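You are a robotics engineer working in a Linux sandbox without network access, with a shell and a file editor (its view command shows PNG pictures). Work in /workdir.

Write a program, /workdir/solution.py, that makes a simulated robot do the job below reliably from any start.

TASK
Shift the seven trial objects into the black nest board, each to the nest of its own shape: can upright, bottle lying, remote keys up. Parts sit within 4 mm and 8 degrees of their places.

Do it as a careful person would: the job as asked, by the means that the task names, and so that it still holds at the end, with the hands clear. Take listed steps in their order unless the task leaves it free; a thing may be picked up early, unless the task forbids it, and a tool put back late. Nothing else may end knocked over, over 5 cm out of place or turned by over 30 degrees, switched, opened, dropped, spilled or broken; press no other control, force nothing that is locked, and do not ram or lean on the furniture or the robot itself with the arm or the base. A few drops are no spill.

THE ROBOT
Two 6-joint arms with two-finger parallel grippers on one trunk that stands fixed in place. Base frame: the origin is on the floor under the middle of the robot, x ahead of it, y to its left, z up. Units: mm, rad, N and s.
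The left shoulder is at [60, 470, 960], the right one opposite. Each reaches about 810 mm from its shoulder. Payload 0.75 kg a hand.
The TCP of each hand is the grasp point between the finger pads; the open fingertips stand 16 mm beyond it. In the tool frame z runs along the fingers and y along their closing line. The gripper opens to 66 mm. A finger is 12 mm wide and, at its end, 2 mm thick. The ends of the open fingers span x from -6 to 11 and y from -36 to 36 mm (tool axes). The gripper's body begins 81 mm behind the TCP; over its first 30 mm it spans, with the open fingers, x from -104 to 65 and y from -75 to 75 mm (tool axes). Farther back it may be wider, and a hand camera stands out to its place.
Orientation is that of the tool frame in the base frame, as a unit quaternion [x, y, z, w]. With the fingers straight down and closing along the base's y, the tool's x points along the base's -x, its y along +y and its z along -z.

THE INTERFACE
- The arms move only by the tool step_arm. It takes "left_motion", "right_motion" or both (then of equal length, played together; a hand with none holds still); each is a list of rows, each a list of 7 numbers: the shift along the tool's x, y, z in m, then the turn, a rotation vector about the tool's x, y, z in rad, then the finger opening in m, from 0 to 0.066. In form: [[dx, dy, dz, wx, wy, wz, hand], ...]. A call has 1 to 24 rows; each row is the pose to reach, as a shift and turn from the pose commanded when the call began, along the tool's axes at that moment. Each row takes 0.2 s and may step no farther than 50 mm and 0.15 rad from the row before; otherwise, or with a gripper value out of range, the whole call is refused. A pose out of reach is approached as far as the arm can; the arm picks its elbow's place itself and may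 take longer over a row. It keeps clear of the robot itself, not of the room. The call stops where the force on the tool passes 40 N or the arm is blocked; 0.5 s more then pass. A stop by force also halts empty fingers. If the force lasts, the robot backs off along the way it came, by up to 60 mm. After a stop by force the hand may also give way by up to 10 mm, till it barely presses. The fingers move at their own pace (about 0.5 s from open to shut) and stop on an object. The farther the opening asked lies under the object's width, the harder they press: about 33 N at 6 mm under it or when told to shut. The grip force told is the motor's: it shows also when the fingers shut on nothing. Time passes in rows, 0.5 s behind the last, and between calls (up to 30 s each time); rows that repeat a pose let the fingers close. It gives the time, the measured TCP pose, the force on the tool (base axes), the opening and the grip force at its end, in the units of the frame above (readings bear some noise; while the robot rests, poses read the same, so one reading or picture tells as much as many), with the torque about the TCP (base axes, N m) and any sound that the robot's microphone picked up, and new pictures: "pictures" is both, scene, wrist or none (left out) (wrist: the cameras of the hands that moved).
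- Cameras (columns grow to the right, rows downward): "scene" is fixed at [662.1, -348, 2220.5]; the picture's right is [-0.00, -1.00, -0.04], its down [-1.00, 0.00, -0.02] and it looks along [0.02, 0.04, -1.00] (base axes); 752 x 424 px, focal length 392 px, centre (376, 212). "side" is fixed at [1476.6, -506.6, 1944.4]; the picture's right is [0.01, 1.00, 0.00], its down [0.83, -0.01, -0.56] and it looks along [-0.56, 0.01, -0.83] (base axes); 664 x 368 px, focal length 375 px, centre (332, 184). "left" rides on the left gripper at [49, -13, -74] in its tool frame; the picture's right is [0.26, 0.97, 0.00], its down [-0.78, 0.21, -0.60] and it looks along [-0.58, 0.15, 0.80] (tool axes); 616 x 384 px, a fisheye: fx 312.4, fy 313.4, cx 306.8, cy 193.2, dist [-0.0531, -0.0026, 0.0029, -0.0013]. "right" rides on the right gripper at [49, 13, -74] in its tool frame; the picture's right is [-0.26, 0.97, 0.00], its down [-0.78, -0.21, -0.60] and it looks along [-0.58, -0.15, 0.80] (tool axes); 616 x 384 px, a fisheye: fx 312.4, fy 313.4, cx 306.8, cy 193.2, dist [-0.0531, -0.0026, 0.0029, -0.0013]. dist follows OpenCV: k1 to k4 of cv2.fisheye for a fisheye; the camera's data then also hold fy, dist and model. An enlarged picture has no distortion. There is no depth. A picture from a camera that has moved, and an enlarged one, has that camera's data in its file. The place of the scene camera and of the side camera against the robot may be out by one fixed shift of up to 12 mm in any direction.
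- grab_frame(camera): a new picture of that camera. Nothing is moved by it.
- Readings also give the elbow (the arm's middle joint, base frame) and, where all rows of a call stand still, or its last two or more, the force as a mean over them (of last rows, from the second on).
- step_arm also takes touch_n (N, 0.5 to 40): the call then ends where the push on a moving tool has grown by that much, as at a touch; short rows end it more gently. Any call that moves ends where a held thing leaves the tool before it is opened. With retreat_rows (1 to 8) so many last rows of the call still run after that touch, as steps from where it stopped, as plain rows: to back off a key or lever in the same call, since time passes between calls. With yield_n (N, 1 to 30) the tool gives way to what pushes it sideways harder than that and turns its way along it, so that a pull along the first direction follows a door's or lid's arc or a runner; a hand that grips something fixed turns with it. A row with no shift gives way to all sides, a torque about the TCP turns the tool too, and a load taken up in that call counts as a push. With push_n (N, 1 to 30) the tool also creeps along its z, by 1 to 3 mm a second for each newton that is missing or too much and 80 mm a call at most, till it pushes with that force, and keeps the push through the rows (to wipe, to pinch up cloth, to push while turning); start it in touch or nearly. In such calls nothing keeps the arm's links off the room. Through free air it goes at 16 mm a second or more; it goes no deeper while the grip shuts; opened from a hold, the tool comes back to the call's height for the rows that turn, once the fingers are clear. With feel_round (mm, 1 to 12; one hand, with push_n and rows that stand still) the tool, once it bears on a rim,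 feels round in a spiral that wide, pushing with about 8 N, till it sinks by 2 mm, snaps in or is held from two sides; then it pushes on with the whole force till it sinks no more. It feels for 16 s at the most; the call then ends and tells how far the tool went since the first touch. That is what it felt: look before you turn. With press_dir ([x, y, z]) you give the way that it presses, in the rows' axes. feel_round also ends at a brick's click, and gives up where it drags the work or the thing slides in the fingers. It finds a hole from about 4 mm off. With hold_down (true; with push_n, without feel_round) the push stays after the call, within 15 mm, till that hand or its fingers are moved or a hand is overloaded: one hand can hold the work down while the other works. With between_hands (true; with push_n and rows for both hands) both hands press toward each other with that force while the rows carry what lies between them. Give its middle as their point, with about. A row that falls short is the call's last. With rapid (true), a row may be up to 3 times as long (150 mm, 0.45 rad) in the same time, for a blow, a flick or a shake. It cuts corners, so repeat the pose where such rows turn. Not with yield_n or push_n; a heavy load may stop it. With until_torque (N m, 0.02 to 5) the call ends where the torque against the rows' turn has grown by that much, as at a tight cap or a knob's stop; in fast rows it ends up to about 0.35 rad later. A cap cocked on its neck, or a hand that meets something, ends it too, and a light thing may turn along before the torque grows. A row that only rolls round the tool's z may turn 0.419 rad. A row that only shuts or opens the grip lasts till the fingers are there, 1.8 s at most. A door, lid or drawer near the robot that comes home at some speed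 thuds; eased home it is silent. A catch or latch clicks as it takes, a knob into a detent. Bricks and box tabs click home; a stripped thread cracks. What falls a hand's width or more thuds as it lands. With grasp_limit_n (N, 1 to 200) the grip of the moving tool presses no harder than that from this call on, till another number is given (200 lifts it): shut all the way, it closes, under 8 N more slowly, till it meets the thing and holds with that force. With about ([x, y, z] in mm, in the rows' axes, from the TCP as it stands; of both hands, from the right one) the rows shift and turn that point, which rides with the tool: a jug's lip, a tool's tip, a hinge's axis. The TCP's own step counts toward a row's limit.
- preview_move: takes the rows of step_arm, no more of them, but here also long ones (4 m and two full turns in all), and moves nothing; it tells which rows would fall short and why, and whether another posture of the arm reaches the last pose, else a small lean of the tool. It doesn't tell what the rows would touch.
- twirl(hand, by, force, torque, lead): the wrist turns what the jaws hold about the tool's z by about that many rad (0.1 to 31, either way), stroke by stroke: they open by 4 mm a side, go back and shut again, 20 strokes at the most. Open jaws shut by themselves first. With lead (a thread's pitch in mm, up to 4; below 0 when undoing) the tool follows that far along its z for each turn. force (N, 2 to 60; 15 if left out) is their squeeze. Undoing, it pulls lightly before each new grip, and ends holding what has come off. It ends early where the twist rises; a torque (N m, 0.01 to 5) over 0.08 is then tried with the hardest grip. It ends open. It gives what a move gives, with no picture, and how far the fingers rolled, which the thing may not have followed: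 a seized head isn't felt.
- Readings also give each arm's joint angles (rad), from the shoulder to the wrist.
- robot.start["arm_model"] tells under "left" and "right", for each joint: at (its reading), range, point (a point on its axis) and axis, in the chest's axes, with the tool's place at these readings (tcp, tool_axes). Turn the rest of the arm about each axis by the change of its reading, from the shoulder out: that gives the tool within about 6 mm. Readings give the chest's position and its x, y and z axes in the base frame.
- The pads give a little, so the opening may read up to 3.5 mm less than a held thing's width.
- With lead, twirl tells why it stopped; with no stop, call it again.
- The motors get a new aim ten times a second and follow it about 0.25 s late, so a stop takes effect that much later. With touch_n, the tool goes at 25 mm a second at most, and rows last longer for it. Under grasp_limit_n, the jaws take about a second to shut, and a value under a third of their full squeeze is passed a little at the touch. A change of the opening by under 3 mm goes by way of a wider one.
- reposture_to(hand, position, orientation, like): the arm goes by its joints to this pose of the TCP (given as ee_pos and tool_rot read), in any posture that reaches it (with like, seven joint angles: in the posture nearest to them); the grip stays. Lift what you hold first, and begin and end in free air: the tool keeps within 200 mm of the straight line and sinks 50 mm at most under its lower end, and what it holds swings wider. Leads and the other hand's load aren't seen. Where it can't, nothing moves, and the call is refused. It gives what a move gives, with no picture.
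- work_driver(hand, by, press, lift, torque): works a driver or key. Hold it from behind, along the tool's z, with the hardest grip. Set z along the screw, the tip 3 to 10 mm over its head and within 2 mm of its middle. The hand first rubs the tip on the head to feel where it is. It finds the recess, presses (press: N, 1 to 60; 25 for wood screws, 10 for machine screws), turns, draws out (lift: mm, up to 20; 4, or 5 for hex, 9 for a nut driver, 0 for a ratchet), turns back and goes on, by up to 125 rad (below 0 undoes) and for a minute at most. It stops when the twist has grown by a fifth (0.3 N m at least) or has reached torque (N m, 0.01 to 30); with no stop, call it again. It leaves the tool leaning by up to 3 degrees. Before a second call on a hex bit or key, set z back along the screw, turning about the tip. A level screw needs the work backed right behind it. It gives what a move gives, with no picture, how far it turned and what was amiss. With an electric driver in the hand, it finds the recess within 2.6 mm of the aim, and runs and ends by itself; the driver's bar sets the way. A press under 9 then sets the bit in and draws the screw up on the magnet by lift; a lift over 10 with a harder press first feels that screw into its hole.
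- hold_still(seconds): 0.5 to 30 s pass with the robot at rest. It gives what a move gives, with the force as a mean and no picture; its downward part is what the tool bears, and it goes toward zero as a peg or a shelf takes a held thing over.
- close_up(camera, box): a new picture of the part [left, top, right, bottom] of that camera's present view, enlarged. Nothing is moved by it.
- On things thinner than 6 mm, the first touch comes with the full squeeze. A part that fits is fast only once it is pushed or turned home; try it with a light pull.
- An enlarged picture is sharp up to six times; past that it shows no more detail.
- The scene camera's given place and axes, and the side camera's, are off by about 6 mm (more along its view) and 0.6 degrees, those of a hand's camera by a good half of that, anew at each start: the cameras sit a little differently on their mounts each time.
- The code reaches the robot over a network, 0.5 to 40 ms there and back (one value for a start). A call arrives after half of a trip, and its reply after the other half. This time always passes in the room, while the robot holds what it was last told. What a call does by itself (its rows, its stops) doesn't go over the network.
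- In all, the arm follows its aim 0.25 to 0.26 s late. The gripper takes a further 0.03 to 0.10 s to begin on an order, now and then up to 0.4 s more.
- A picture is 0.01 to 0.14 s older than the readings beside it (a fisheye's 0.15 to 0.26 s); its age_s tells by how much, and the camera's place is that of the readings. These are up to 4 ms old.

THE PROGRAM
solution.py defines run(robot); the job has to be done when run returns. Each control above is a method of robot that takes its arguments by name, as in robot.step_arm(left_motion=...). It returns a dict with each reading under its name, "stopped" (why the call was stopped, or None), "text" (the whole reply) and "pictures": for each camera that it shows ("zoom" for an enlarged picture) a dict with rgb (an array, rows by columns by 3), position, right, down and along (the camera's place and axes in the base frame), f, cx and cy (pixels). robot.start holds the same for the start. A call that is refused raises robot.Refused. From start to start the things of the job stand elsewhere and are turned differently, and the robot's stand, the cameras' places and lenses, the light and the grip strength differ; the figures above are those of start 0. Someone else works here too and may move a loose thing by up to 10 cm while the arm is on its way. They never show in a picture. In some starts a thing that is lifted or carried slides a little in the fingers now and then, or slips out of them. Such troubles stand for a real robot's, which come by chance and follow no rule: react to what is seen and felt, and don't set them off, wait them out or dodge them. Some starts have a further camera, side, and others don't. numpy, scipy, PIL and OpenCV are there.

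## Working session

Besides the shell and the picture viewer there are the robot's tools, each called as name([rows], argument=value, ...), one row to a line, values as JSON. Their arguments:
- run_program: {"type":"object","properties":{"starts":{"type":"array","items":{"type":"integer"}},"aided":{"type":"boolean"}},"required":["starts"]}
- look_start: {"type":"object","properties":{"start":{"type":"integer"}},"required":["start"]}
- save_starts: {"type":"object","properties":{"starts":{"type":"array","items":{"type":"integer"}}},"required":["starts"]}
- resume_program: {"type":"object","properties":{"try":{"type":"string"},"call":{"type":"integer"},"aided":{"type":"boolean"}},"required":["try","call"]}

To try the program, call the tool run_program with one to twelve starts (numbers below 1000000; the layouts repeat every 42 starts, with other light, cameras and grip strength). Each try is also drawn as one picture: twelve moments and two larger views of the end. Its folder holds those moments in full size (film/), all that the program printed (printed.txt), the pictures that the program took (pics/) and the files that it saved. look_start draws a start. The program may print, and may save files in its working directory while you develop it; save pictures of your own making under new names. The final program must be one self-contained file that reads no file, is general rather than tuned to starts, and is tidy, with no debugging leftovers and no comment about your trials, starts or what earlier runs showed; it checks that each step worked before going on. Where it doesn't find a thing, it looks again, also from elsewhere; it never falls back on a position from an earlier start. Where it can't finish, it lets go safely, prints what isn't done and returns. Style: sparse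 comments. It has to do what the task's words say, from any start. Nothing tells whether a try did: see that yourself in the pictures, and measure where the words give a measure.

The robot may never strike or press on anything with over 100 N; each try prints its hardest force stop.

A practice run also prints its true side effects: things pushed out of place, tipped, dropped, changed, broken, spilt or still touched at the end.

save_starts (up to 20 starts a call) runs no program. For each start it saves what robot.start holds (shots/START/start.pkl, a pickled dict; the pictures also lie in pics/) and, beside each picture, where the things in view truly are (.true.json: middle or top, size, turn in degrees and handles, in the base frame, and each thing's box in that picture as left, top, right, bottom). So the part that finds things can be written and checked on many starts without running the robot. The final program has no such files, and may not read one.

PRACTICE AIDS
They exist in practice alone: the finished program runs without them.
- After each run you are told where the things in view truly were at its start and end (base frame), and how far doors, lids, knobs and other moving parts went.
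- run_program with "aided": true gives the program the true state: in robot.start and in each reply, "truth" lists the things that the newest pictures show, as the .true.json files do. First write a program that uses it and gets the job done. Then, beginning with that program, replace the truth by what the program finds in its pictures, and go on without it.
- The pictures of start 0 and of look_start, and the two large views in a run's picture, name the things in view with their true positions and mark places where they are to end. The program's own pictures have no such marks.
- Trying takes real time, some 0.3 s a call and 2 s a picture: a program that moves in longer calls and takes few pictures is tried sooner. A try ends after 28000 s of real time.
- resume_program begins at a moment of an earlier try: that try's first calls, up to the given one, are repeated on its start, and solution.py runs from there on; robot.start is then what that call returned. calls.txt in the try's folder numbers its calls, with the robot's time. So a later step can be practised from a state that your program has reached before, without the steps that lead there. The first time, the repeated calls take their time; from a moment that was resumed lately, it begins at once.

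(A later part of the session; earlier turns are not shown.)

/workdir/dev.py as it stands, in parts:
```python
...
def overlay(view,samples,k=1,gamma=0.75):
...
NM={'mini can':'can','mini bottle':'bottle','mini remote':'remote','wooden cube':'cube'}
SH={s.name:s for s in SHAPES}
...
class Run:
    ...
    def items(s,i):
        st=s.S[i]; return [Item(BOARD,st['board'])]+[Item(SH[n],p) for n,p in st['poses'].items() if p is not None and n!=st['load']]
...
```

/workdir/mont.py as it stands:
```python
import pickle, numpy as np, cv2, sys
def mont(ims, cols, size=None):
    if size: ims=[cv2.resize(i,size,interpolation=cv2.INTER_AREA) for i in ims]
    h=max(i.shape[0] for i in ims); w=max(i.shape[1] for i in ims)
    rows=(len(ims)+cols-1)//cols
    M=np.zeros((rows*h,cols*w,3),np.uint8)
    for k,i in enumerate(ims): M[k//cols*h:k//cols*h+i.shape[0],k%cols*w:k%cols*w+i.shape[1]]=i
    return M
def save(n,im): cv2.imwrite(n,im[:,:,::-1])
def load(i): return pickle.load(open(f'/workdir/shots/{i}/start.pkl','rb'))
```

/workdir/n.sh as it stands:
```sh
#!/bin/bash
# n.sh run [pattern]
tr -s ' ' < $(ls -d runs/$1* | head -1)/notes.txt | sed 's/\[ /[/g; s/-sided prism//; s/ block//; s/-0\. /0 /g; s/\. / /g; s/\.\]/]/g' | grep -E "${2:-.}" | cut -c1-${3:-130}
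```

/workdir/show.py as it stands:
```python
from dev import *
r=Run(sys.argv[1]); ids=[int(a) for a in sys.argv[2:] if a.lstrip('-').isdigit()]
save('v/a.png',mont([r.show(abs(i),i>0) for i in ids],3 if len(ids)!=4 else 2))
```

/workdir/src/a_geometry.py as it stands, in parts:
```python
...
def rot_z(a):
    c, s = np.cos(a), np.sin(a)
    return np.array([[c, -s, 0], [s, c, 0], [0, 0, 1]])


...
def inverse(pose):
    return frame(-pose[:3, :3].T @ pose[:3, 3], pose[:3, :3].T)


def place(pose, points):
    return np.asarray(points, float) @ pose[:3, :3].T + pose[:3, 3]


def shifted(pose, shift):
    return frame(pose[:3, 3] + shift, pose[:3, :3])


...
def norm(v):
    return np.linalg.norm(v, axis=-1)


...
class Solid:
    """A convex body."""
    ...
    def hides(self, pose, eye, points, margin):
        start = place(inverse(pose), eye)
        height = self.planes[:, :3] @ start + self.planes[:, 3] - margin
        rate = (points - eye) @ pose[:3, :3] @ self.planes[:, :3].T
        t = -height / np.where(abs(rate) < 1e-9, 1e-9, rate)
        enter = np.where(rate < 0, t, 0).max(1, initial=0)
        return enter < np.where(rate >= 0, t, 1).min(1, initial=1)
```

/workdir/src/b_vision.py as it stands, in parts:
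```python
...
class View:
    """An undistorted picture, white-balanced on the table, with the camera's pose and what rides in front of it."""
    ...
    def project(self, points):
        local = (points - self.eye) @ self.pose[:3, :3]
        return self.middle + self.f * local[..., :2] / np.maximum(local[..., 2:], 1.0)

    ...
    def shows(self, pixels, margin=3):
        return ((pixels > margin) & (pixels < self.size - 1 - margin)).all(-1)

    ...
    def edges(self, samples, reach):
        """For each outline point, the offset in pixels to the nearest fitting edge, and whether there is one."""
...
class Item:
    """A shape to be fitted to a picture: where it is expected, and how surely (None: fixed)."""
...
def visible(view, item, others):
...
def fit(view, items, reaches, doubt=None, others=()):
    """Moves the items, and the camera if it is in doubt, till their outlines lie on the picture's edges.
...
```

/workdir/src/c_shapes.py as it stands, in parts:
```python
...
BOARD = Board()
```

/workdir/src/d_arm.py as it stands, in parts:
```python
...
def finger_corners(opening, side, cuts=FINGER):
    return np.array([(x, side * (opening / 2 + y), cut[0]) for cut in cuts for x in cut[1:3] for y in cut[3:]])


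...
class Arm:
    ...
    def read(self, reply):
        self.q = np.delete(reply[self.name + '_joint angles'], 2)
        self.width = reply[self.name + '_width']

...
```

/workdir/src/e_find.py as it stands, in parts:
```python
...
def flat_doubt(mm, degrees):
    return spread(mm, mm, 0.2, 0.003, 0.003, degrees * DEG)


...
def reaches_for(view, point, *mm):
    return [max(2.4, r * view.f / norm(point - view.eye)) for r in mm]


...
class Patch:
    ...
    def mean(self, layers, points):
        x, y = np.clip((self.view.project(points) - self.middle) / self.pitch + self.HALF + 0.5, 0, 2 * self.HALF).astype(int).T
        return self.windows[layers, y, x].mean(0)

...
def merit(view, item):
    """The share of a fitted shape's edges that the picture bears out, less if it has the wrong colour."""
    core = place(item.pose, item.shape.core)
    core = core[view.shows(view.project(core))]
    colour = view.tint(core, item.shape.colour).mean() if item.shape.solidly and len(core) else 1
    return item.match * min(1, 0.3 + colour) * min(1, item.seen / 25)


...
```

View /workdir/v/a.png

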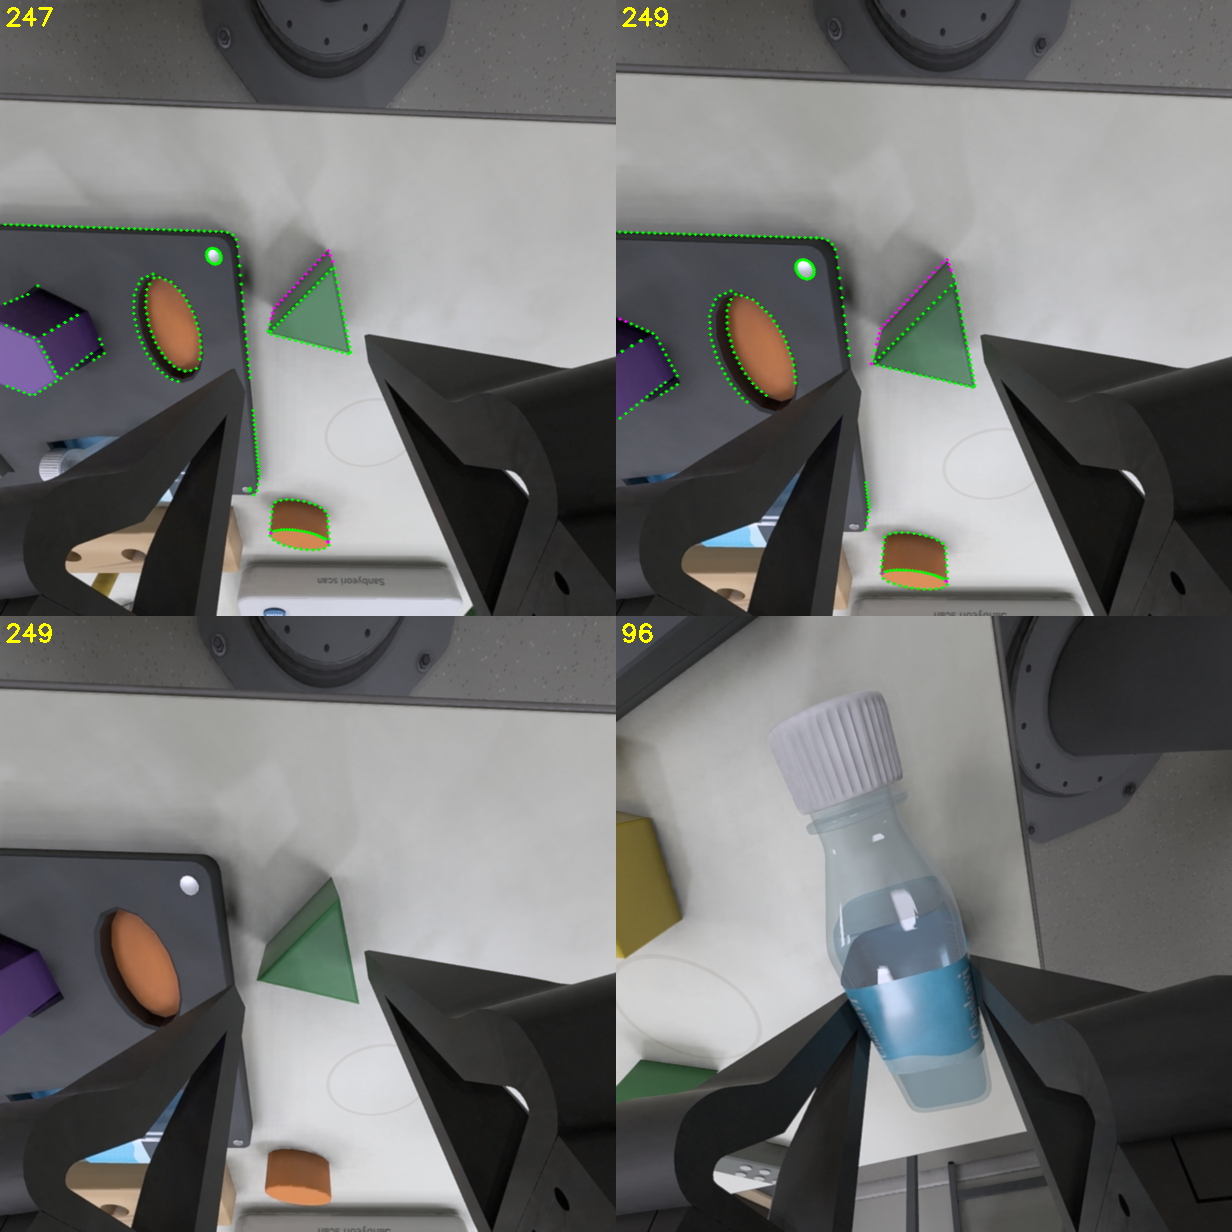

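```bash
cd /workdir && cat > tr.py <<'E'
from dev import *
r=Run(sys.argv[1]); a,b=int(sys.argv[3]),int(sys.argv[4]); prev=None
for i,(n,k,rep) in enumerate(r.L):
    if a<=i<=b and isinstance(rep,dict):
        for t in rep.get('truth') or []:
            if sys.argv[2] in t['name']:
                s=(t['centre'],t['yaw'],t.get('tilt'),t.get('foot_top_z'))
                if s!=prev: print(i,n,*s,rep.get('left_width'),rep.get('right_width'))
                prev=s
E
python3 tr.py 015_start62 remote 170 200; python3 tr.py 015_start62 three 195 260; ./n.sh 015_start62 . 150 | awk '$1>=185 && $1<=200'; python3 show.py 015_start62 185 189 191 196 200 250
```

```text
170 step_arm [551.0, 139.0, 759.0] 0.0 0 [750.0, 769.0] 52.8 51.9
183 step_arm [552.0, 140.0, 759.0] 0.0 0 [750.0, 769.0] 31.8 51.9
184 step_arm [551.0, 141.0, 779.0] 0.0 0 [769.0, 789.0] 31.8 51.9
186 step_arm [548.0, 143.0, 810.0] 0.0 1 [800.0, 820.0] 31.8 51.9
187 step_arm [349.0, 25.0, 810.0] -120.0 1 [800.0, 820.0] 31.8 51.9
188 step_arm [349.0, 24.0, 781.0] -120.0 1 [771.0, 792.0] 31.8 51.9
190 step_arm [350.0, 23.0, 774.0] -120.0 2 [763.0, 785.0] 31.8 51.9
192 step_arm [351.0, 22.0, 769.0] -121.0 11 [749.0, 788.0] 31.8 51.9
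194 step_arm [345.0, 24.0, 765.0] -118.0 30 [747.0, 784.0] 49.7 51.9
195 step_arm [345.0, 24.0, 766.0] -118.0 30 [747.0, 784.0] 49.7 51.9
195 step_arm [529.0, 42.0, 768.0] -134.0 0 [750.0, 786.0] 49.7 51.9
201 step_arm [530.0, 45.0, 768.0] -132.0 0 [750.0, 786.0] 57.6 51.9
217 step_arm [526.0, 46.0, 780.0] -133.0 1 [762.0, 798.0] 33.8 51.9
219 step_arm [524.0, 47.0, 790.0] -133.0 1 [771.0, 808.0] 33.8 51.9
220 step_arm [473.0, 68.0, 780.0] -10.0 26 [753.0, 807.0] 33.8 51.9
221 step_arm [408.0, 24.0, 797.0] 126.0 3 [778.0, 816.0] 33.8 51.9
223 step_arm [409.0, 22.0, 793.0] 126.0 3 [774.0, 812.0] 33.8 51.9
225 step_arm [409.0, 24.0, 769.0] 126.0 1 [751.0, 788.0] 33.8 51.9
227 step_arm [410.0, 23.0, 768.0] 126.0 0 [750.0, 786.0] 34.0 51.9
228 step_arm [410.0, 22.0, 768.0] 125.0 0 [750.0, 786.0] 34.0 51.9
229 step_arm [411.0, 22.0, 768.0] 125.0 0 [750.0, 786.0] 51.1 51.9
243 step_arm [411.0, 26.0, 768.0] 124.0 1 [750.0, 787.0] 51.1 34.4
244 step_arm [411.0, 26.0, 790.0] 125.0 1 [771.0, 808.0] 51.1 34.4
246 step_arm [415.0, 19.0, 759.0] -179.0 90 [732.0, 785.0] 51.1 0.1
185 HELD remote 181 0.98 [0.6 -0.2 -1.6 0.7 0.3 -0.3] 31.80
189 held remote 180 0.98 [0.1 0 0 0 -0.1 0 ] 31.80
189 located left False [-0.1 -1.1 0.2 0 0.1 0 ] boa 46/1.00
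190 aim 7.00 [1.9 -2.2 8.4 -0.7 -0.4 0.1]
191 held remote 180 0.98 [0 0 0 -0.1 -0.3 0 ] 31.80
191 located left False [-0.1 0.2 -0.1 0 0.1 0 ] boa 42/1.00
192 aim 3.00 [2.4 -2.1 7.7 -1 -0.8 -0.3]
193 down 0.50 [2.4 -2.5 10.5 -0.8 -0.6 -0.2]
196 located left False [0.6 0.1 -0.2 0 0.2 -0.2] boa 110/1.00 rem 188/0.38
196 found remote 1.00 [-87.8 194.8 16.5] [0 0.5 0.9] False
196 sits remote [-139.3 269.1 1 ] 40.00
197 PLAN three left 4.70 False [18 0.2]
200 located left False [0.5 0.1 -0.7 0 0.3 -0.3] boa 56/1.00 bot 22/0.86 rem 27/0.93 thr 49/0.71
200 found three 0.96 [92 213.5 19.7] [0.1 -0.2 1 ] False
200 sits three [140.8 210.3 -4.2] 44.57
200 PLAN three left 4.88 False [-17.6 -11.2]
```

View /workdir/v/a.png

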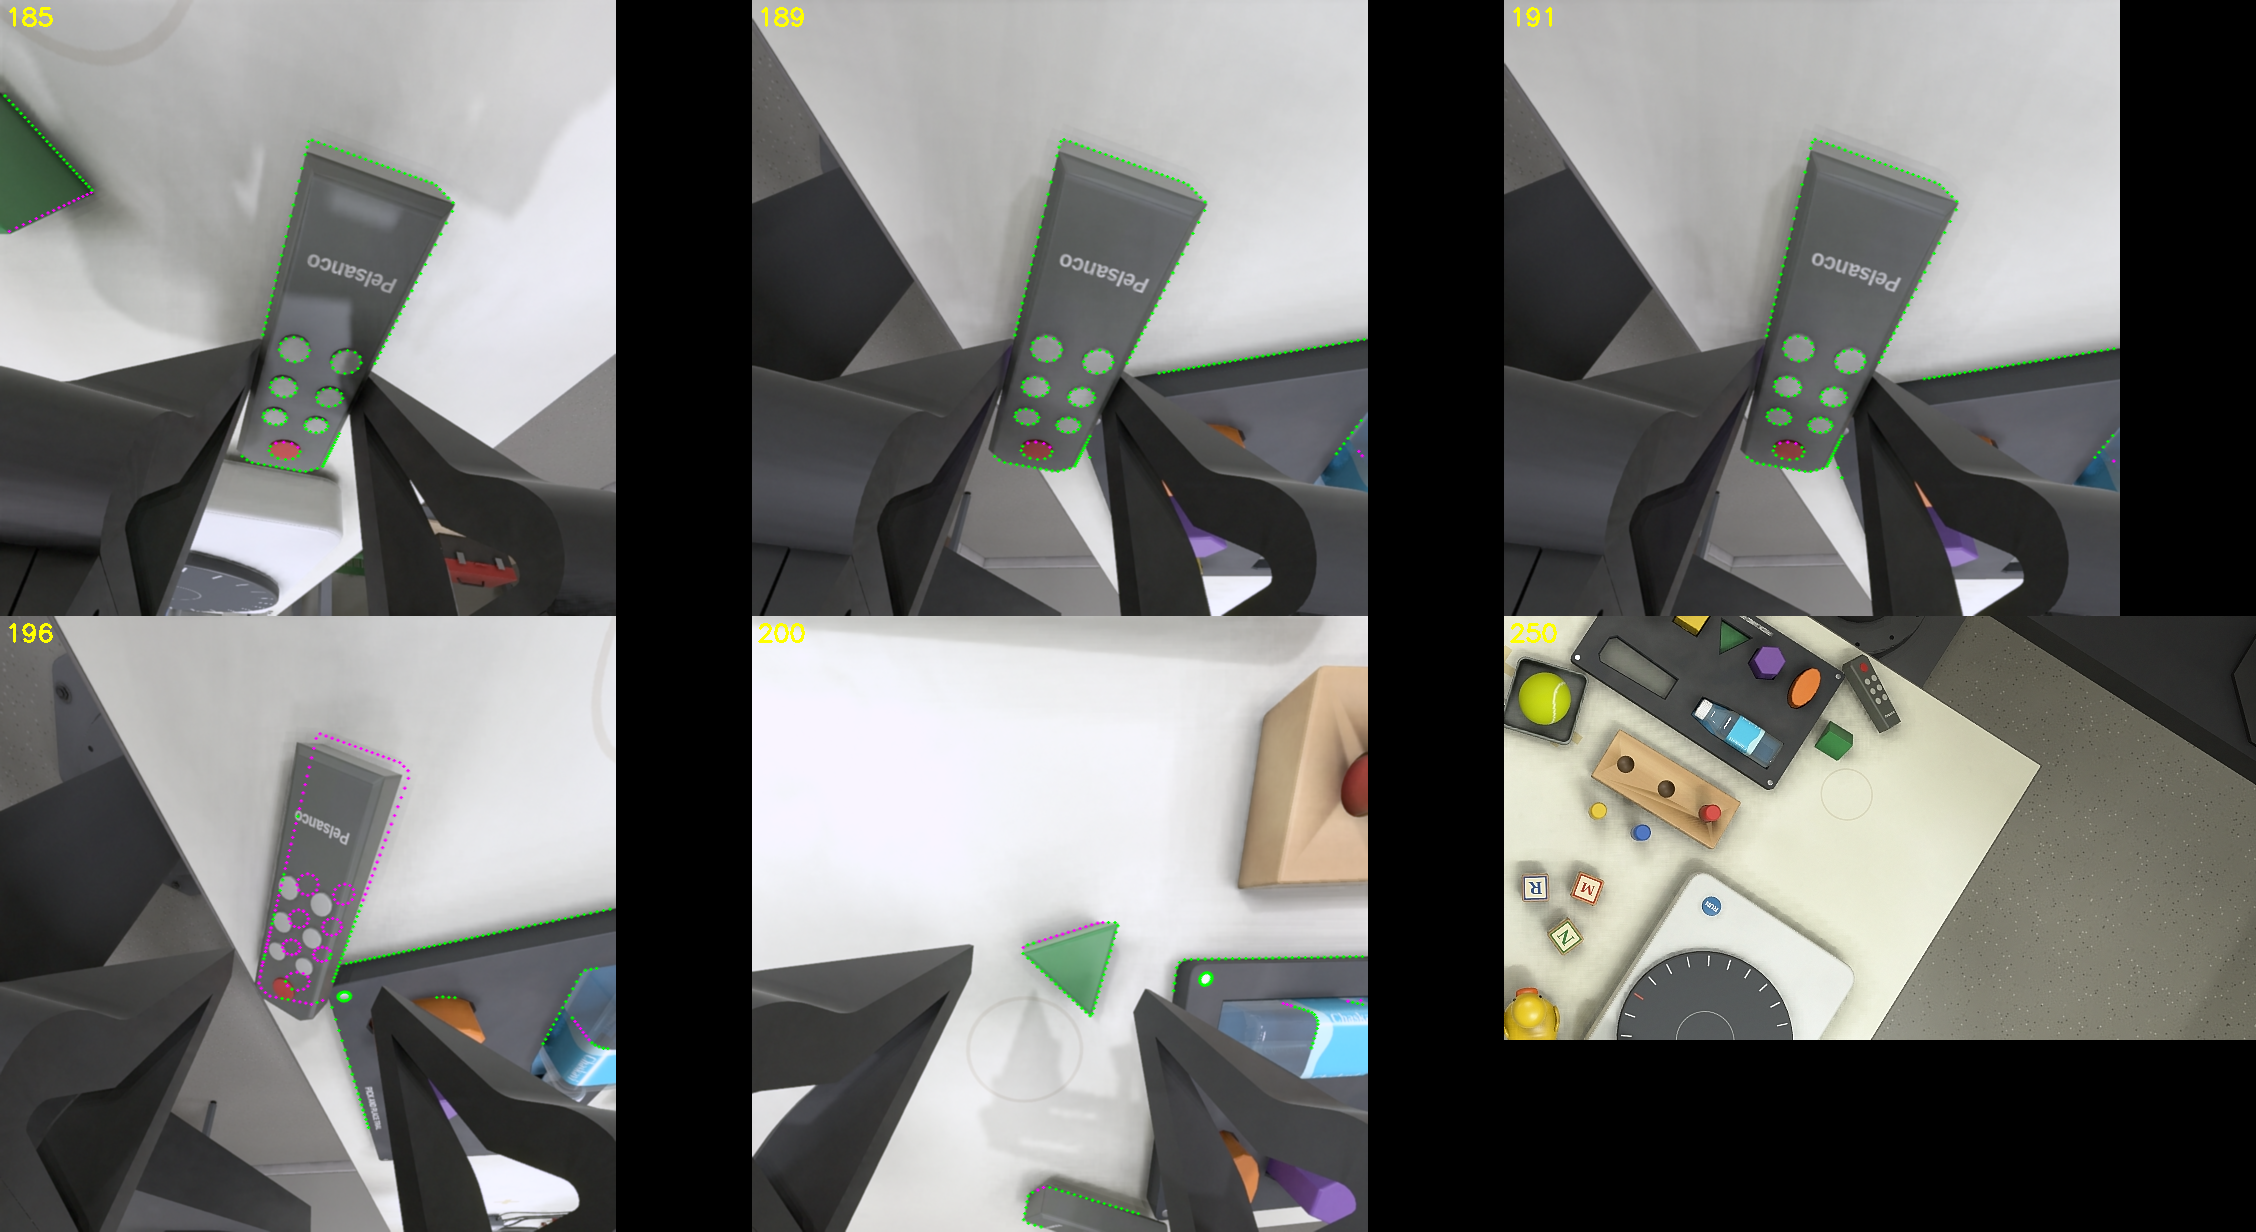

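```bash
cd /workdir && for s in 42 46 49 55; do echo == $s; ./n.sh 015_start$s 'PLAN|MISS|TROUBLE|found|not loc|bottom|Error|cpu' 90 | awk '$1>4 || $1=="cpu"' | sed 's/bottom/b/' | tr '\n' ';' ; echo; done; python3 show.py 015_start62 231 238 245 -245 2>&1 | tail -1
```

```text
== 42
 13 TROUBLE the can is not where it was; 16 found can 0.73 [-26.9 279.8 43.7] [0 0 1] True; 16 PLAN can right 2.69 True [30 0]; 38 b [0.4 1.2 0.5 0 -0.3 0.2] 0.00; 42 PLAN six right 0.38 True [-12 0.2]; 63 b [-1 0.3 -0.9 0 -0.1 0 ] 0.00; 67 PLAN cube right 1.21 True [18 -0]; 88 b [-0.6 -1 1.5 0 0 0.2] 2.84; 92 PLAN three right 2.01 True [-24 -0.2];114 b [0.4 -0.5 0 -0.2 0.1 0 ] 0.00;118 PLAN bottle left 3.23 True [30 -0];148 PLAN bottle right 1.07 True [18 0];171 b [-0.5 1.1 4.3 0.3 0 0 ] 3.36;175 PLAN remote left 3.86 False [0 -0.1];199 PLAN remote right 0.70 True [-6 0];224 PLAN remote right 1.00 True [-6 0];244 b [-0.3 -1 2.3 -0.1 0 0 ] 2.55;248 PLAN oval left 6.39 True [29.3 12 ];274 PLAN oval right 0.87 True [-6 0];297 b [-0.4 -0.9 0.5 -0.2 1.1 0.2] 0.00;cpu 127;
== 46
 26 b [1 -1 0.4 0.1 -0.2 0.2] 0.00; 30 PLAN six right 0.01 True [0 -0.1]; 50 b [0.3 0 2.1 -0.4 0.5 0.9] 0.00; 54 PLAN three right 0.23 True [-6 0.1]; 74 b [-0.9 0.3 0.3 0 -0.2 -0.2] 0.76; 78 PLAN bottle left 3.11 False [0 -0];104 PLAN bottle right 0.06 True [0 -0];127 b [0.3 0.1 0.5 0.2 -0.2 0 ] 0.00;131 PLAN remote left 5.86 False [24 -0];148 not located left [(4, np.float64(1.0)), (0, np.float64(0.0)), (0, np.float64(0.0)), (0;150 not located left [(0, np.float64(0.0)), (0, np.float64(0.0)), (0, np.float64(0.0)), (0;156 PLAN remote right 0.57 True [0 -0];179 b [-0.2 -0.2 6.4 0 -0.1 0 ] 6.38;183 PLAN cube right 6.69 True [-48 -0.4];208 b [-1 -0.8 3 -0.2 0.1 -0.2] 2.28;212 PLAN oval left 8.90 True [-35.8 6 ];235 b [0.7 0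 2.5 -0.1 -0.1 -0.1] 3.80;cpu 111;
== 49
 29 b [-0.5 0.4 1.5 0.2 -0.2 0 ] 0.00; 33 PLAN six right 0.37 True [-12 0]; 54 b [0.4 0.7 0.5 0.3 0.1 0.2] 0.00; 58 PLAN oval left 2.66 True [30 0]; 83 b [-0.6 0 2.5 0.1 0 -0.1] 0.00; 87 PLAN three left 3.21 False [-6 -0.4];108 PLAN three right 0.12 True [-6 0];131 b [-0.6 -0.8 0.2 0.2 0.4 -0.1] 0.00;135 PLAN remote left 3.77 False [0 -0];160 PLAN remote right 0.64 True [-6 0];183 b [-0.9 -0.7 4.2 -0.3 0.1 -0.1] 5.27;187 PLAN bottle left 3.81 False [0 -0];211 PLAN bottle right 0.65 True [-12 0];219 TROUBLE the bottle is not where it was;222 found bottle 0.87 [-37.8 193.4 17.6] [0 0 1] True;223 PLAN bottle right 0.65 True [-12 0];244 b [0.1 0.6 1.1 0.1 -0.3 0 ] 0.00;248 PLAN cube left 8.06 False [42 0.2];254 not located left [(0, np.float64(0.0)), (0, np.float64(0.0)), (0, np.float64(0.0)), (0;254 found cube 1.00 [197.5 268.7 16.9] [-1 0 0] True;254 PLAN cube left 8.29 False [42 -0];269 not located left [(48, np.float64(0.31)), (0, np.float64(0.0)), (0, np.float64(0.0)), ;271 not located left [(39, np.float64(0.49)), (0, np.float64(0.0)), (0, np.float64(0.0)), ;277 PLAN cube right 0.22 True [6 -0];300 b [-0.1 -0.2 1.8 0.1 0 0.2] 0.00;cpu 128;
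== 55
 29 b [2.1 -0.3 0.9 1.9 -3.6 0.5] 0.00; 33 PLAN six right 0.24 True [-6 0]; 37 TROUBLE the six is not where it was; 40 found six 0.91 [-87.2 185 21 ] [0 0 1] True; 42 PLAN six right 0.25 True [-6 0]; 63 b [-0.7 -0.2 0.4 -0.1 0.3 0.1] 0.00; 67 found cube 0.88 [-44.3 -59.5 17 ] [0 0 1] True; 67 PLAN cube right 0.80 True [6 -0]; 70 found cube 0.98 [-45 -57.6 12.1] [-1 0.1 0 ] False; 70 PLAN three left 1.61 True [24 -0]; 74 found cube 0.93 [25.8 212.8 16.9] [-1 0 -0] True; 74 PLAN three left 1.83 True [24 -0]; 97 b [-0.1 0.9 -0.7 0.4 0.1 0.2] 0.00;101 PLAN oval left 1.38 True [0 0];107 found oval 0.99 [95.4 280.8 15 ] [0 0 1] True;107 PLAN oval left 0.80 True [0 0];128 b [0.4 -0.1 0.6 -0.1 -0.1 0 ] 0.00;132 PLAN bottle left 1.92 True [-12 0];152 b [0.7 0.6 0.4 0.1 0.1 0.3] 0.00;156 PLAN remote left 4.06 False [0 -0];178 PLAN remote right 0.91 True [-12 0];201 b [-0.1 -1.2 5.6 -0.1 0.5 -0.1] 6.04;205 PLAN cube right 8.31 True [36 -0.2];230 b [-0.6 -0.2 1.3 -0.2 -0.1 0.1] 1.80;cpu 118;
```

```bash
cd /workdir && cat > mkset.py <<'E'
# hand pictures with estimated poses that agree with the truth
from dev import *
out=[]
for d in sorted(glob.glob('runs/01[4-9]_*')+glob.glob('runs/02*_*')):
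    try: r=Run(d.split('/')[1])
    except Exception: continue
    T={}
    for i,(n,k,rep) in enumerate(r.L):
        if not isinstance(rep,dict): continue
        for t in rep.get('truth') or []: T[NM.get(t['name'],t['name'])]=t
        if i in r.S and n=='close_up' and k['camera'] in('left','right') and r.S[i]['board'] is not None and T:
            st=r.S[i]
            if i>380: break
            ok={}
            for name,p in st['poses'].items():
                if p is not None and name in T and name!=st['load']:
                    c=place(p,[5.9,0,0]) if 0 else p[:3,3]
                    tol=7.5 if name.startswith('three') else 3.2
                    if norm(c-np.array(T[name]['centre']))<tol: ok[name]=p
            out.append(dict(run=d.split('/')[1],i=i,pic=rep['pictures']['zoom'],st=st,ok=ok))
pickle.dump(out,open('set.pkl','wb')); print(len(out))
E
python3 mkset.py; cat > ev.py <<'E'
from dev import *
def load():
    return pickle.load(open('/workdir/set.pkl','rb'))
def vw(e,tool_frame=False):
    st=e['st']; pic=dict(e['pic'],rgb=cv2.imdecode(e['pic']['rgb'],1))
    fingers=[(Solid(finger_corners(st['width'],side)),inverse(st['mount'])) for side in (1,-1)]
    if tool_frame: return View(pic,st['mount'],fingers)
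    if st['load']: fingers.append((SH[st['load']].solid,inverse(st['grip']@st['mount'])))
    return View(pic,st['tool']@st['mount'],fingers)
def others(e,name):
    st=e['st']; return [Item(BOARD,st['board'])]+[Item(SH[n],p) for n,p in st['poses'].items() if p is not None and n not in(name,st['load'])]
if __name__=='__main__':
    S=load(); res={}; neg={}; rng=np.random.default_rng(0)
    for e in S[::int(sys.argv[1]) if len(sys.argv)>1 else 1]:
        v=vw(e)
        for name,p in e['ok'].items():
            O=others(e,name); it=Item(SH[name],p,flat_doubt(1.8,2))
            if len(visible(v,it,O))<25: continue
            fit(v,[it],reaches_for(v,p[:3,3],4,3,2,1),others=O)
            res.setdefault(name,[]).append((merit(v,it),it.seen,e['run'],e['i']))
            a=rng.uniform(0,6.3); q=shifted(p,rot_z(a)@X*rng.uniform(7,20)); it=Item(SH[name],q,flat_doubt(1.8,2))
            fit(v,[it],reaches_for(v,p[:3,3],4,3,2,1),others=O)
            if it.seen>=25 and norm(it.pose[:3,3]-p[:3,3])>4: neg.setdefault(name,[]).append(merit(v,it))
    for name,rows in res.items():
        m=np.array([x[0] for x in rows]); print('%-18s'%name,len(m),'pos',np.percentile(m,[0,1,5,20,50]),'neg',np.percentile(neg[name],[50,90,98,100]), [(x[2][-2:],x[3]) for x in sorted(rows)[:4]])
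E
time python3 ev.py
```

```text
696
three-sided prism  31 pos [0.56 0.57 0.64 0.81 0.95] neg [0.12 0.2  0.33 0.38] [('62', 79), ('62', 150), ('62', 231), ('62', 200)]
remote             21 pos [0.79 0.79 0.79 0.91 0.99] neg [0.1  0.5  0.59 0.63] [('62', 49), ('62', 53), ('62', 47), ('62', 56)]
cube               18 pos [0.65 0.67 0.73 0.88 0.95] neg [0.15 0.37 0.4  0.41] [('62', 77), ('62', 36), ('62', 91), ('62', 79)]
can                4 pos [0.57 0.57 0.58 0.62 0.68] neg [0.09 0.14 0.16 0.16] [('62', 11), ('62', 110), ('62', 112), ('62', 116)]
bottle             18 pos [0.16 0.2  0.33 0.77 0.82] neg [0.27 0.49 0.57 0.58] [('62', 11), ('62', 13), ('62', 18), ('62', 66)]
oval block         8 pos [0.93 0.94 0.95 0.99 1.  ] neg [0.12 0.17 0.17 0.18] [('62', 43), ('62', 38), ('62', 100), ('62', 13)]
real	0m30.919s
user	0m29.342s
sys	0m1.754s
```

```bash
cd /workdir && python3 - <<'E'
s=open('mkset.py').read()
s=s.replace("c=place(p,[5.9,0,0]) if 0 else p[:3,3]","c=place(inverse(st['board']),p[:3,3])+B")
s=s.replace("    T={}\n","    T={}; B=None\n")
s=s.replace("        if i in r.S and","        if B is None and 'peg board' in T: B=np.r_[np.array(T['peg board']['centre'][:2])+[-163.5,-40],750]\n        if B is not None and i in r.S and")
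open('mkset.py','w').write(s)
E
python3 mkset.py; time python3 ev.py
```

```text
696
bottle             217 pos [0.16 0.21 0.47 0.74 0.85] neg [0.22 0.47 0.64 0.73] [('62', 11), ('t2', 6), ('64', 36), ('64', 294)]
remote             259 pos [0.26 0.27 0.6  0.88 0.98] neg [0.09 0.19 0.64 0.97] [('36', 114), ('t5', 52), ('36', 119), ('t2', 90)]
cube               207 pos [0.49 0.66 0.81 0.91 0.97] neg [0.19 0.38 0.5  0.56] [('64', 38), ('46', 238), ('62', 77), ('46', 77)]
three-sided prism  188 pos [0.45 0.55 0.67 0.81 0.94] neg [0.17 0.37 0.47 0.58] [('46', 238), ('49', 13), ('46', 6), ('62', 79)]
six-sided prism    199 pos [0.5  0.51 0.63 0.77 0.89] neg [0.16 0.33 0.42 0.44] [('46', 123), ('t2', 96), ('46', 231), ('46', 202)]
oval block         205 pos [0.33 0.76 0.85 0.94 0.98] neg [0.1  0.3  0.58 0.78] [('49', 269), ('t5', 103), ('t2', 223), ('62', 299)]
can                135 pos [0.37 0.48 0.59 0.71 0.8 ] neg [0.16 0.43 0.75 0.9 ] [('55', 204), ('42', 13), ('55', 222), ('42', 20)]
real	1m53.656s
user	1m51.814s
sys	0m2.008s
```

```bash
cd /workdir && cat > crop.py <<'E'
from ev import *
S=load()
def crop(e,name,size=300,dots=True):
    v=vw(e); O=others(e,name); p=e['ok'][name]; it=Item(SH[name],p,flat_doubt(1.8,2))
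    fit(v,[it],reaches_for(v,p[:3,3],4,3,2,1),others=O)
    sm=visible(v,it,O); im=overlay(v,sm if dots else [])
    f=v.project(sm[:,:3]); c=(f.min(0)+f.max(0))/2; h=np.ptp(f,axis=0).max()/2+15
    M=np.array([[size/2/h,0,size/2-c[0]*size/2/h],[0,size/2/h,size/2-c[1]*size/2/h]])
    im=cv2.warpAffine(im,M,(size,size),flags=cv2.INTER_CUBIC)
    cv2.putText(im,'%s/%d %.2f %d'%(e['run'][-2:],e['i'],merit(v,it),it.seen),(3,15),0,0.5,(255,255,0),1); return im
if __name__=='__main__':
    ims=[]
    for a in sys.argv[1:]:
        n,r,i=a.split(':'); name=[k for k in SH if k.startswith(n)][0]
        e=[e for e in S if e['run'].endswith(r) and e['i']==int(i)][0]; ims.append(crop(e,name))
    save('v/a.png',mont(ims,4))
E
python3 crop.py bot:62:11 bot:t2:6 bot:64:36 rem:36:114 rem:t5:52 cub:64:38 cub:46:238 thr:46:238 thr:49:13 six:46:123 six:t2:96 ova:49:269 can:55:204 can:42:13 can:55:222 can:42:20
```

```text
(no output)
```

View /workdir/v/a.png

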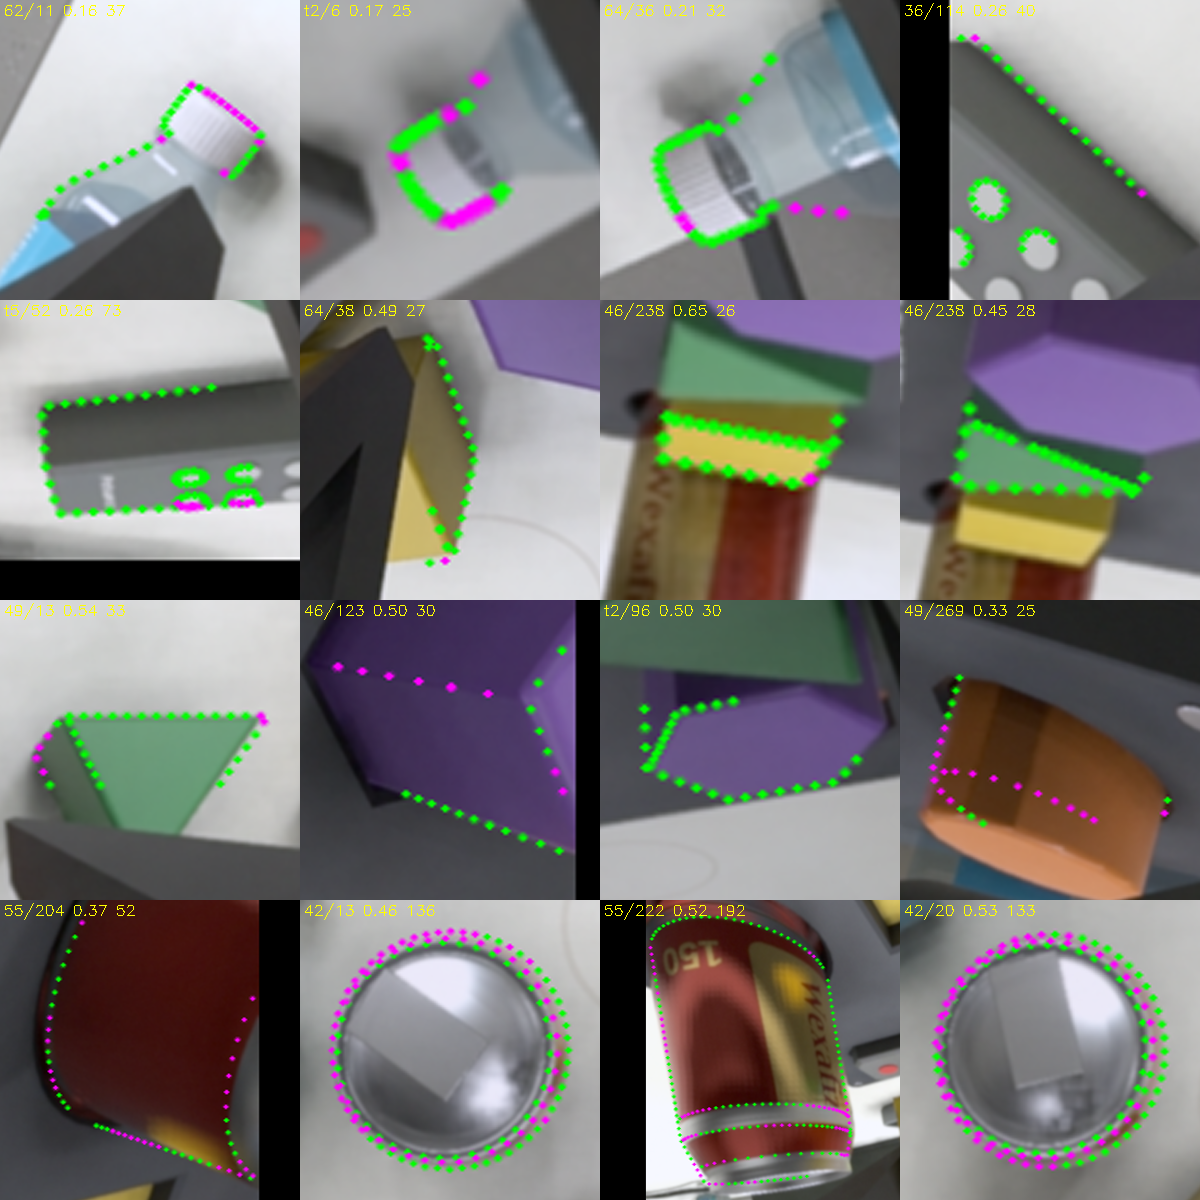

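```bash
cd /workdir && cat > can_prof.py <<'E'
from ev import *
S=load(); can=SH['can']
prof=np.array([(23,-44),(24.7,-36.5),(24.7,29.3),(21.7,38.1),(20.8,42.4),(21,44),(12,44)],float)
d=np.r_[0,np.cumsum(norm(np.diff(prof,axis=0)))]; s=np.arange(0,d[-1],0.25)
R=np.interp(s,d,prof[:,0]); H=np.interp(s,d,prof[:,1]); dR=np.gradient(R); dH=np.gradient(H)
A=np.arange(72)*np.pi/36; rows=[]; ims=[]
for e in S:
    st=e['st']
    if st['load']=='can': v=vw(e); v.screens=v.screens[:2]; p=st['tool']@inverse(st['grip'])
    elif 'can' in e['ok']: v=vw(e); p=e['ok']['can']
    else: continue
    if norm(p[:3,3]-v.eye)>190: continue
    P=np.stack([R[:,None]*np.cos(A),R[:,None]*np.sin(A),H[:,None]+0*A],-1); N=np.stack([dH[:,None]*np.cos(A),dH[:,None]*np.sin(A),-dR[:,None]+0*A],-1)/0.25
    W=place(p,P); N=N@p[:3,:3].T; sight=v.eye-W; sight/=norm(sight)[...,None]
    ok=((N*sight).sum(-1)>0.3)&v.shows(v.project(W))
    for solid,pose in v.screens: ok&=~solid.hides(v.pose@pose,v.eye,W.reshape(-1,3),2.5).reshape(ok.shape)
    rgb=v.read(v.project(W)); rgb[~ok]=np.nan
    import warnings; warnings.simplefilter('ignore')
    m=np.nanmedian(rgb,1); rows.append((st['load']=='can',m))
rows.sort(key=lambda x:x[0])
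im=np.nan_to_num(np.stack([m for _,m in rows],1),nan=0.0)[::-1]
im=(255*np.clip(im,0,1)**0.7).astype(np.uint8); im=cv2.resize(im,None,fx=8,fy=2,interpolation=cv2.INTER_NEAREST)
im=cv2.copyMakeBorder(im,0,0,90,0,cv2.BORDER_CONSTANT)
for k in range(0,len(s),16): y=2*(len(s)-1-k); cv2.putText(im,'%.1f,%.1f'%(R[k],H[k]),(0,y+4),0,0.4,(255,255,0),1)
print(len(rows),sum(r[0] for r in rows)); save('v/a.png',im)
E
python3 can_prof.py
```

```text
223 40
```

View /workdir/v/a.png

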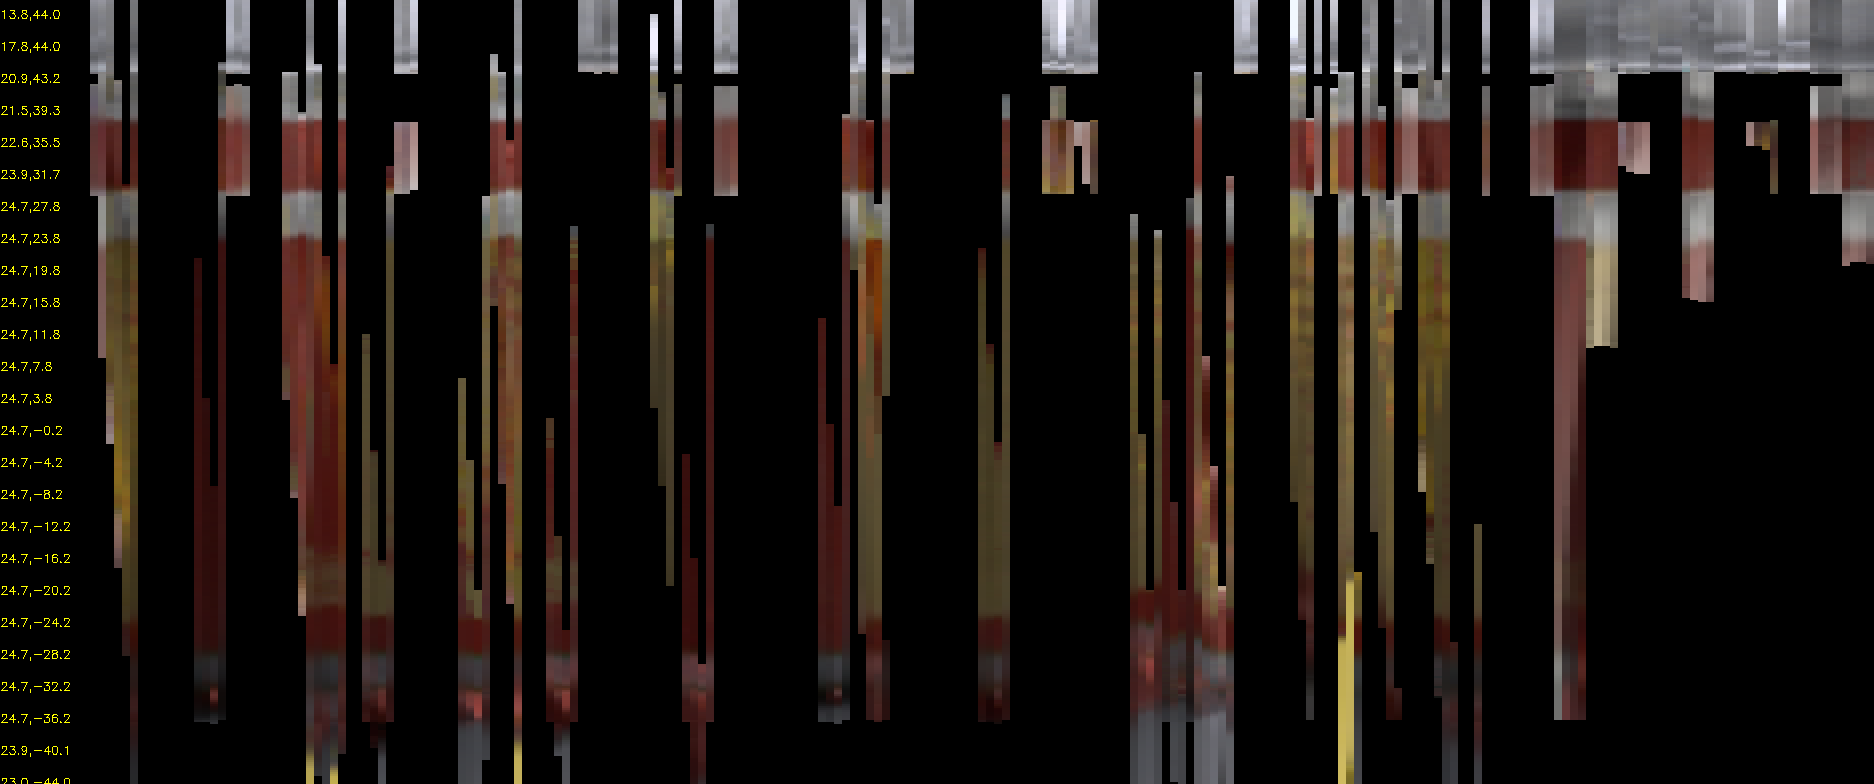

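```bash
cd /workdir && cat > can_v.py <<'E'
from ev import *
S=load(); ims=[]; size=310
def cut(v,sm,txt):
    f=v.project(sm[:,:3]); c=(f.min(0)+f.max(0))/2; h=np.ptp(f,axis=0).max()/2+15
    M=np.array([[size/2/h,0,size/2-c[0]*size/2/h],[0,size/2/h,size/2-c[1]*size/2/h]])
    im=cv2.warpAffine(overlay(v,[]),M,(size,size),flags=cv2.INTER_CUBIC)
    off,ok=v.edges(sm,4)
    for p,o,g in zip(f@M[:,:2].T+M[:,2],off,ok): cv2.circle(im,tuple((p*16).astype(int)),14,(0,255,0) if g and abs(o)<2 else (255,0,255),-1,cv2.LINE_AA,4)
    cv2.putText(im,txt,(3,15),0,0.5,(255,255,0),1); return im
seen=set()
for e in S:
    st=e['st']
    if st['load']=='can' and (e['run'],1) not in seen:
        seen.add((e['run'],1)); v=vw(e); v.screens=v.screens[:2]; p=st['tool']@inverse(st['grip'])
        ims.append(cut(v,visible(v,Item(SH['can'],p),[]),'%s/%d'%(e['run'][-2:],e['i'])))
for e in S:
    st=e['st']
    if 'can' in e['ok'] and e['i']<14 and (e['run'],0) not in seen and len(ims)<16:
        v=vw(e); p=e['ok']['can']
        if norm(v.eye-p[:3,3])<175:
            seen.add((e['run'],0)); ims.append(cut(v,visible(v,Item(SH['can'],p),[]),'%s/%d'%(e['run'][-2:],e['i'])))
save('v/a.png',mont(ims,4))
E
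python3 can_v.py
```

```text
(no output)
```

View /workdir/v/a.png

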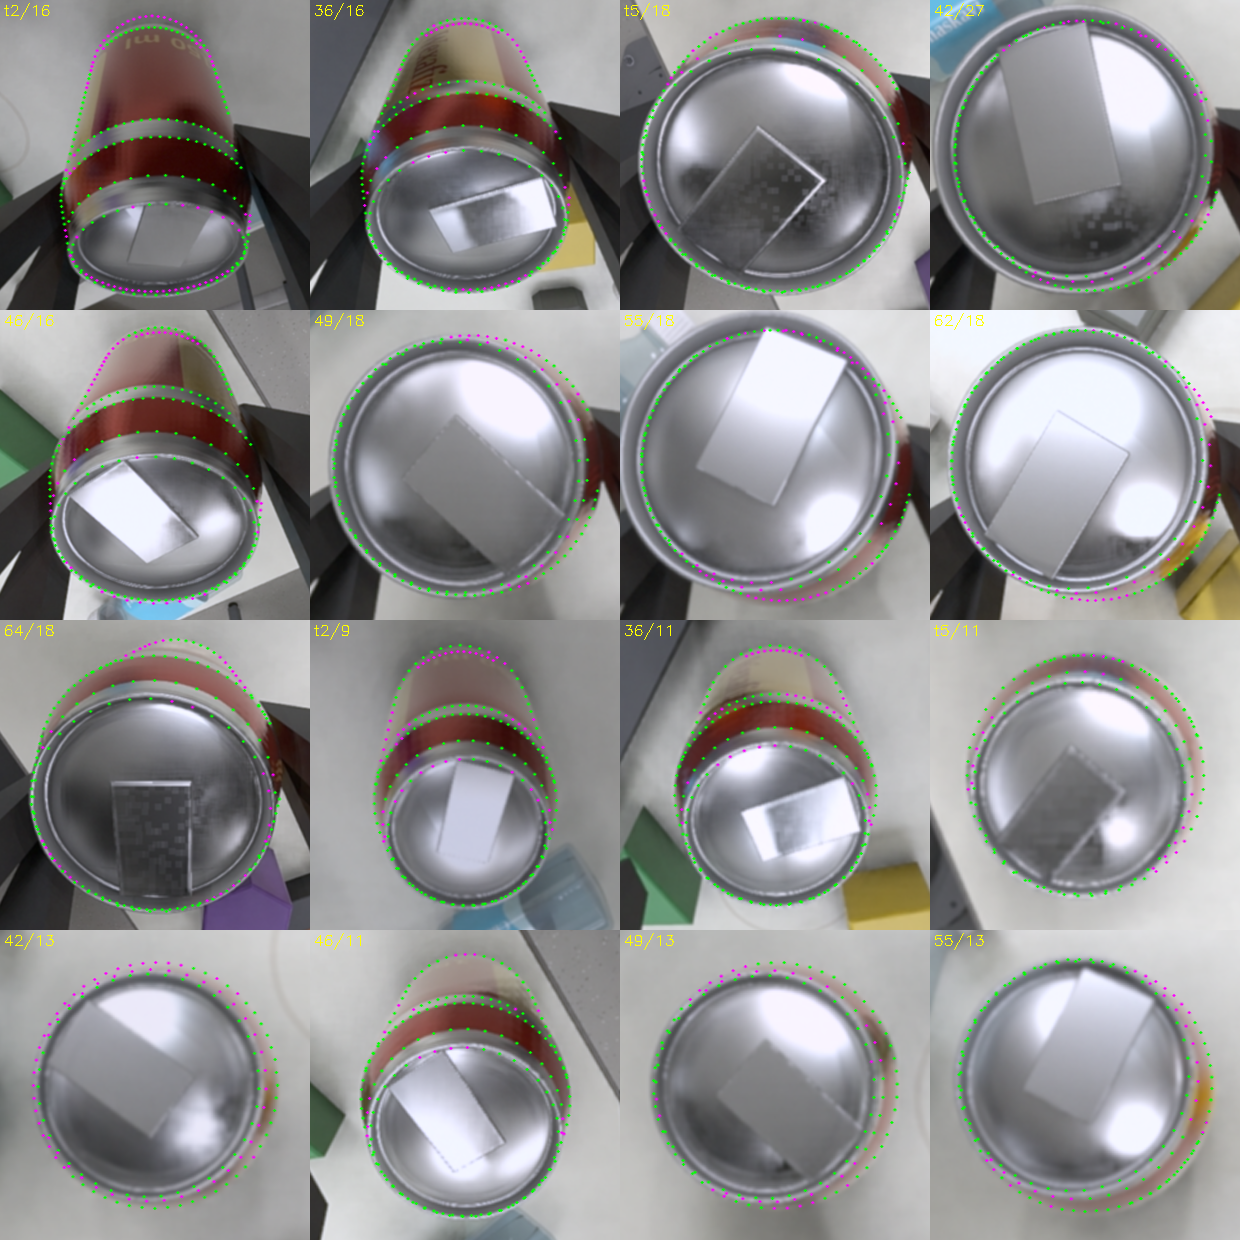

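```bash
cd /workdir && cat > can_lid.py <<'E'
from ev import *
import c_shapes
S=load(); can=SH['can']; V=[]
for e in S:
    st=e['st']
    if st['load']=='can' and not e['run'].endswith(('42','55')): v=vw(e); v.screens=v.screens[:2]; p=st['tool']@inverse(st['grip'])
    elif 'can' in e['ok'] and e['i']<24: v=vw(e); p=e['ok']['can']
    else: continue
    if norm(p[:3,3]-v.eye)<175 and v.shows(v.project(place(p,[[0,0,44]])),60).all() and sum(x[2]==e['run'] for x in V)<4: V.append((v,p,e['run']))
print(len(V))
A=np.arange(60)*np.pi/30; rs=np.arange(14,24,0.1); rows=[]
for z in (39,40,41,42,43,44):
    acc=[]
    for v,p,_ in V:
        P=np.stack([rs[:,None]*np.cos(A),rs[:,None]*np.sin(A),z+0*rs[:,None]*A],-1)
        L=np.log(v.read(v.project(place(p,P))).mean(-1)+0.08); g=np.gradient(cv2.GaussianBlur(L,(1,5),1),axis=0)/0.1
        acc.append(np.clip(g,-0.3,0.3).mean(1))
    m=np.mean(acc,0); rows.append(m)
    ext=[(round(rs[k],1),round(m[k],2)) for k in range(1,len(rs)-1) if abs(m[k])>0.035 and abs(m[k])>=max(abs(m[k-1]),abs(m[k+1]))]
    print(z,[(float(a),round(float(b),2)) for a,b in ext])
E
python3 can_lid.py
```

```text
31
39 [(17.8, -0.08), (19.8, -0.05), (20.9, 0.05), (22.5, 0.07)]
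40 [(17.5, -0.09), (18.6, 0.13), (19.4, -0.16), (20.5, 0.09), (22.1, 0.04)]
41 [(17.3, -0.07), (18.3, 0.11), (19.1, -0.2), (20.2, 0.14)]
42 [(16.9, -0.07), (18.0, 0.04), (18.9, -0.13), (19.9, 0.17)]
43 [(16.6, -0.05), (18.8, -0.08), (19.8, 0.24), (20.9, -0.06)]
44 [(16.5, -0.04), (19.7, 0.24), (20.6, -0.12)]
```

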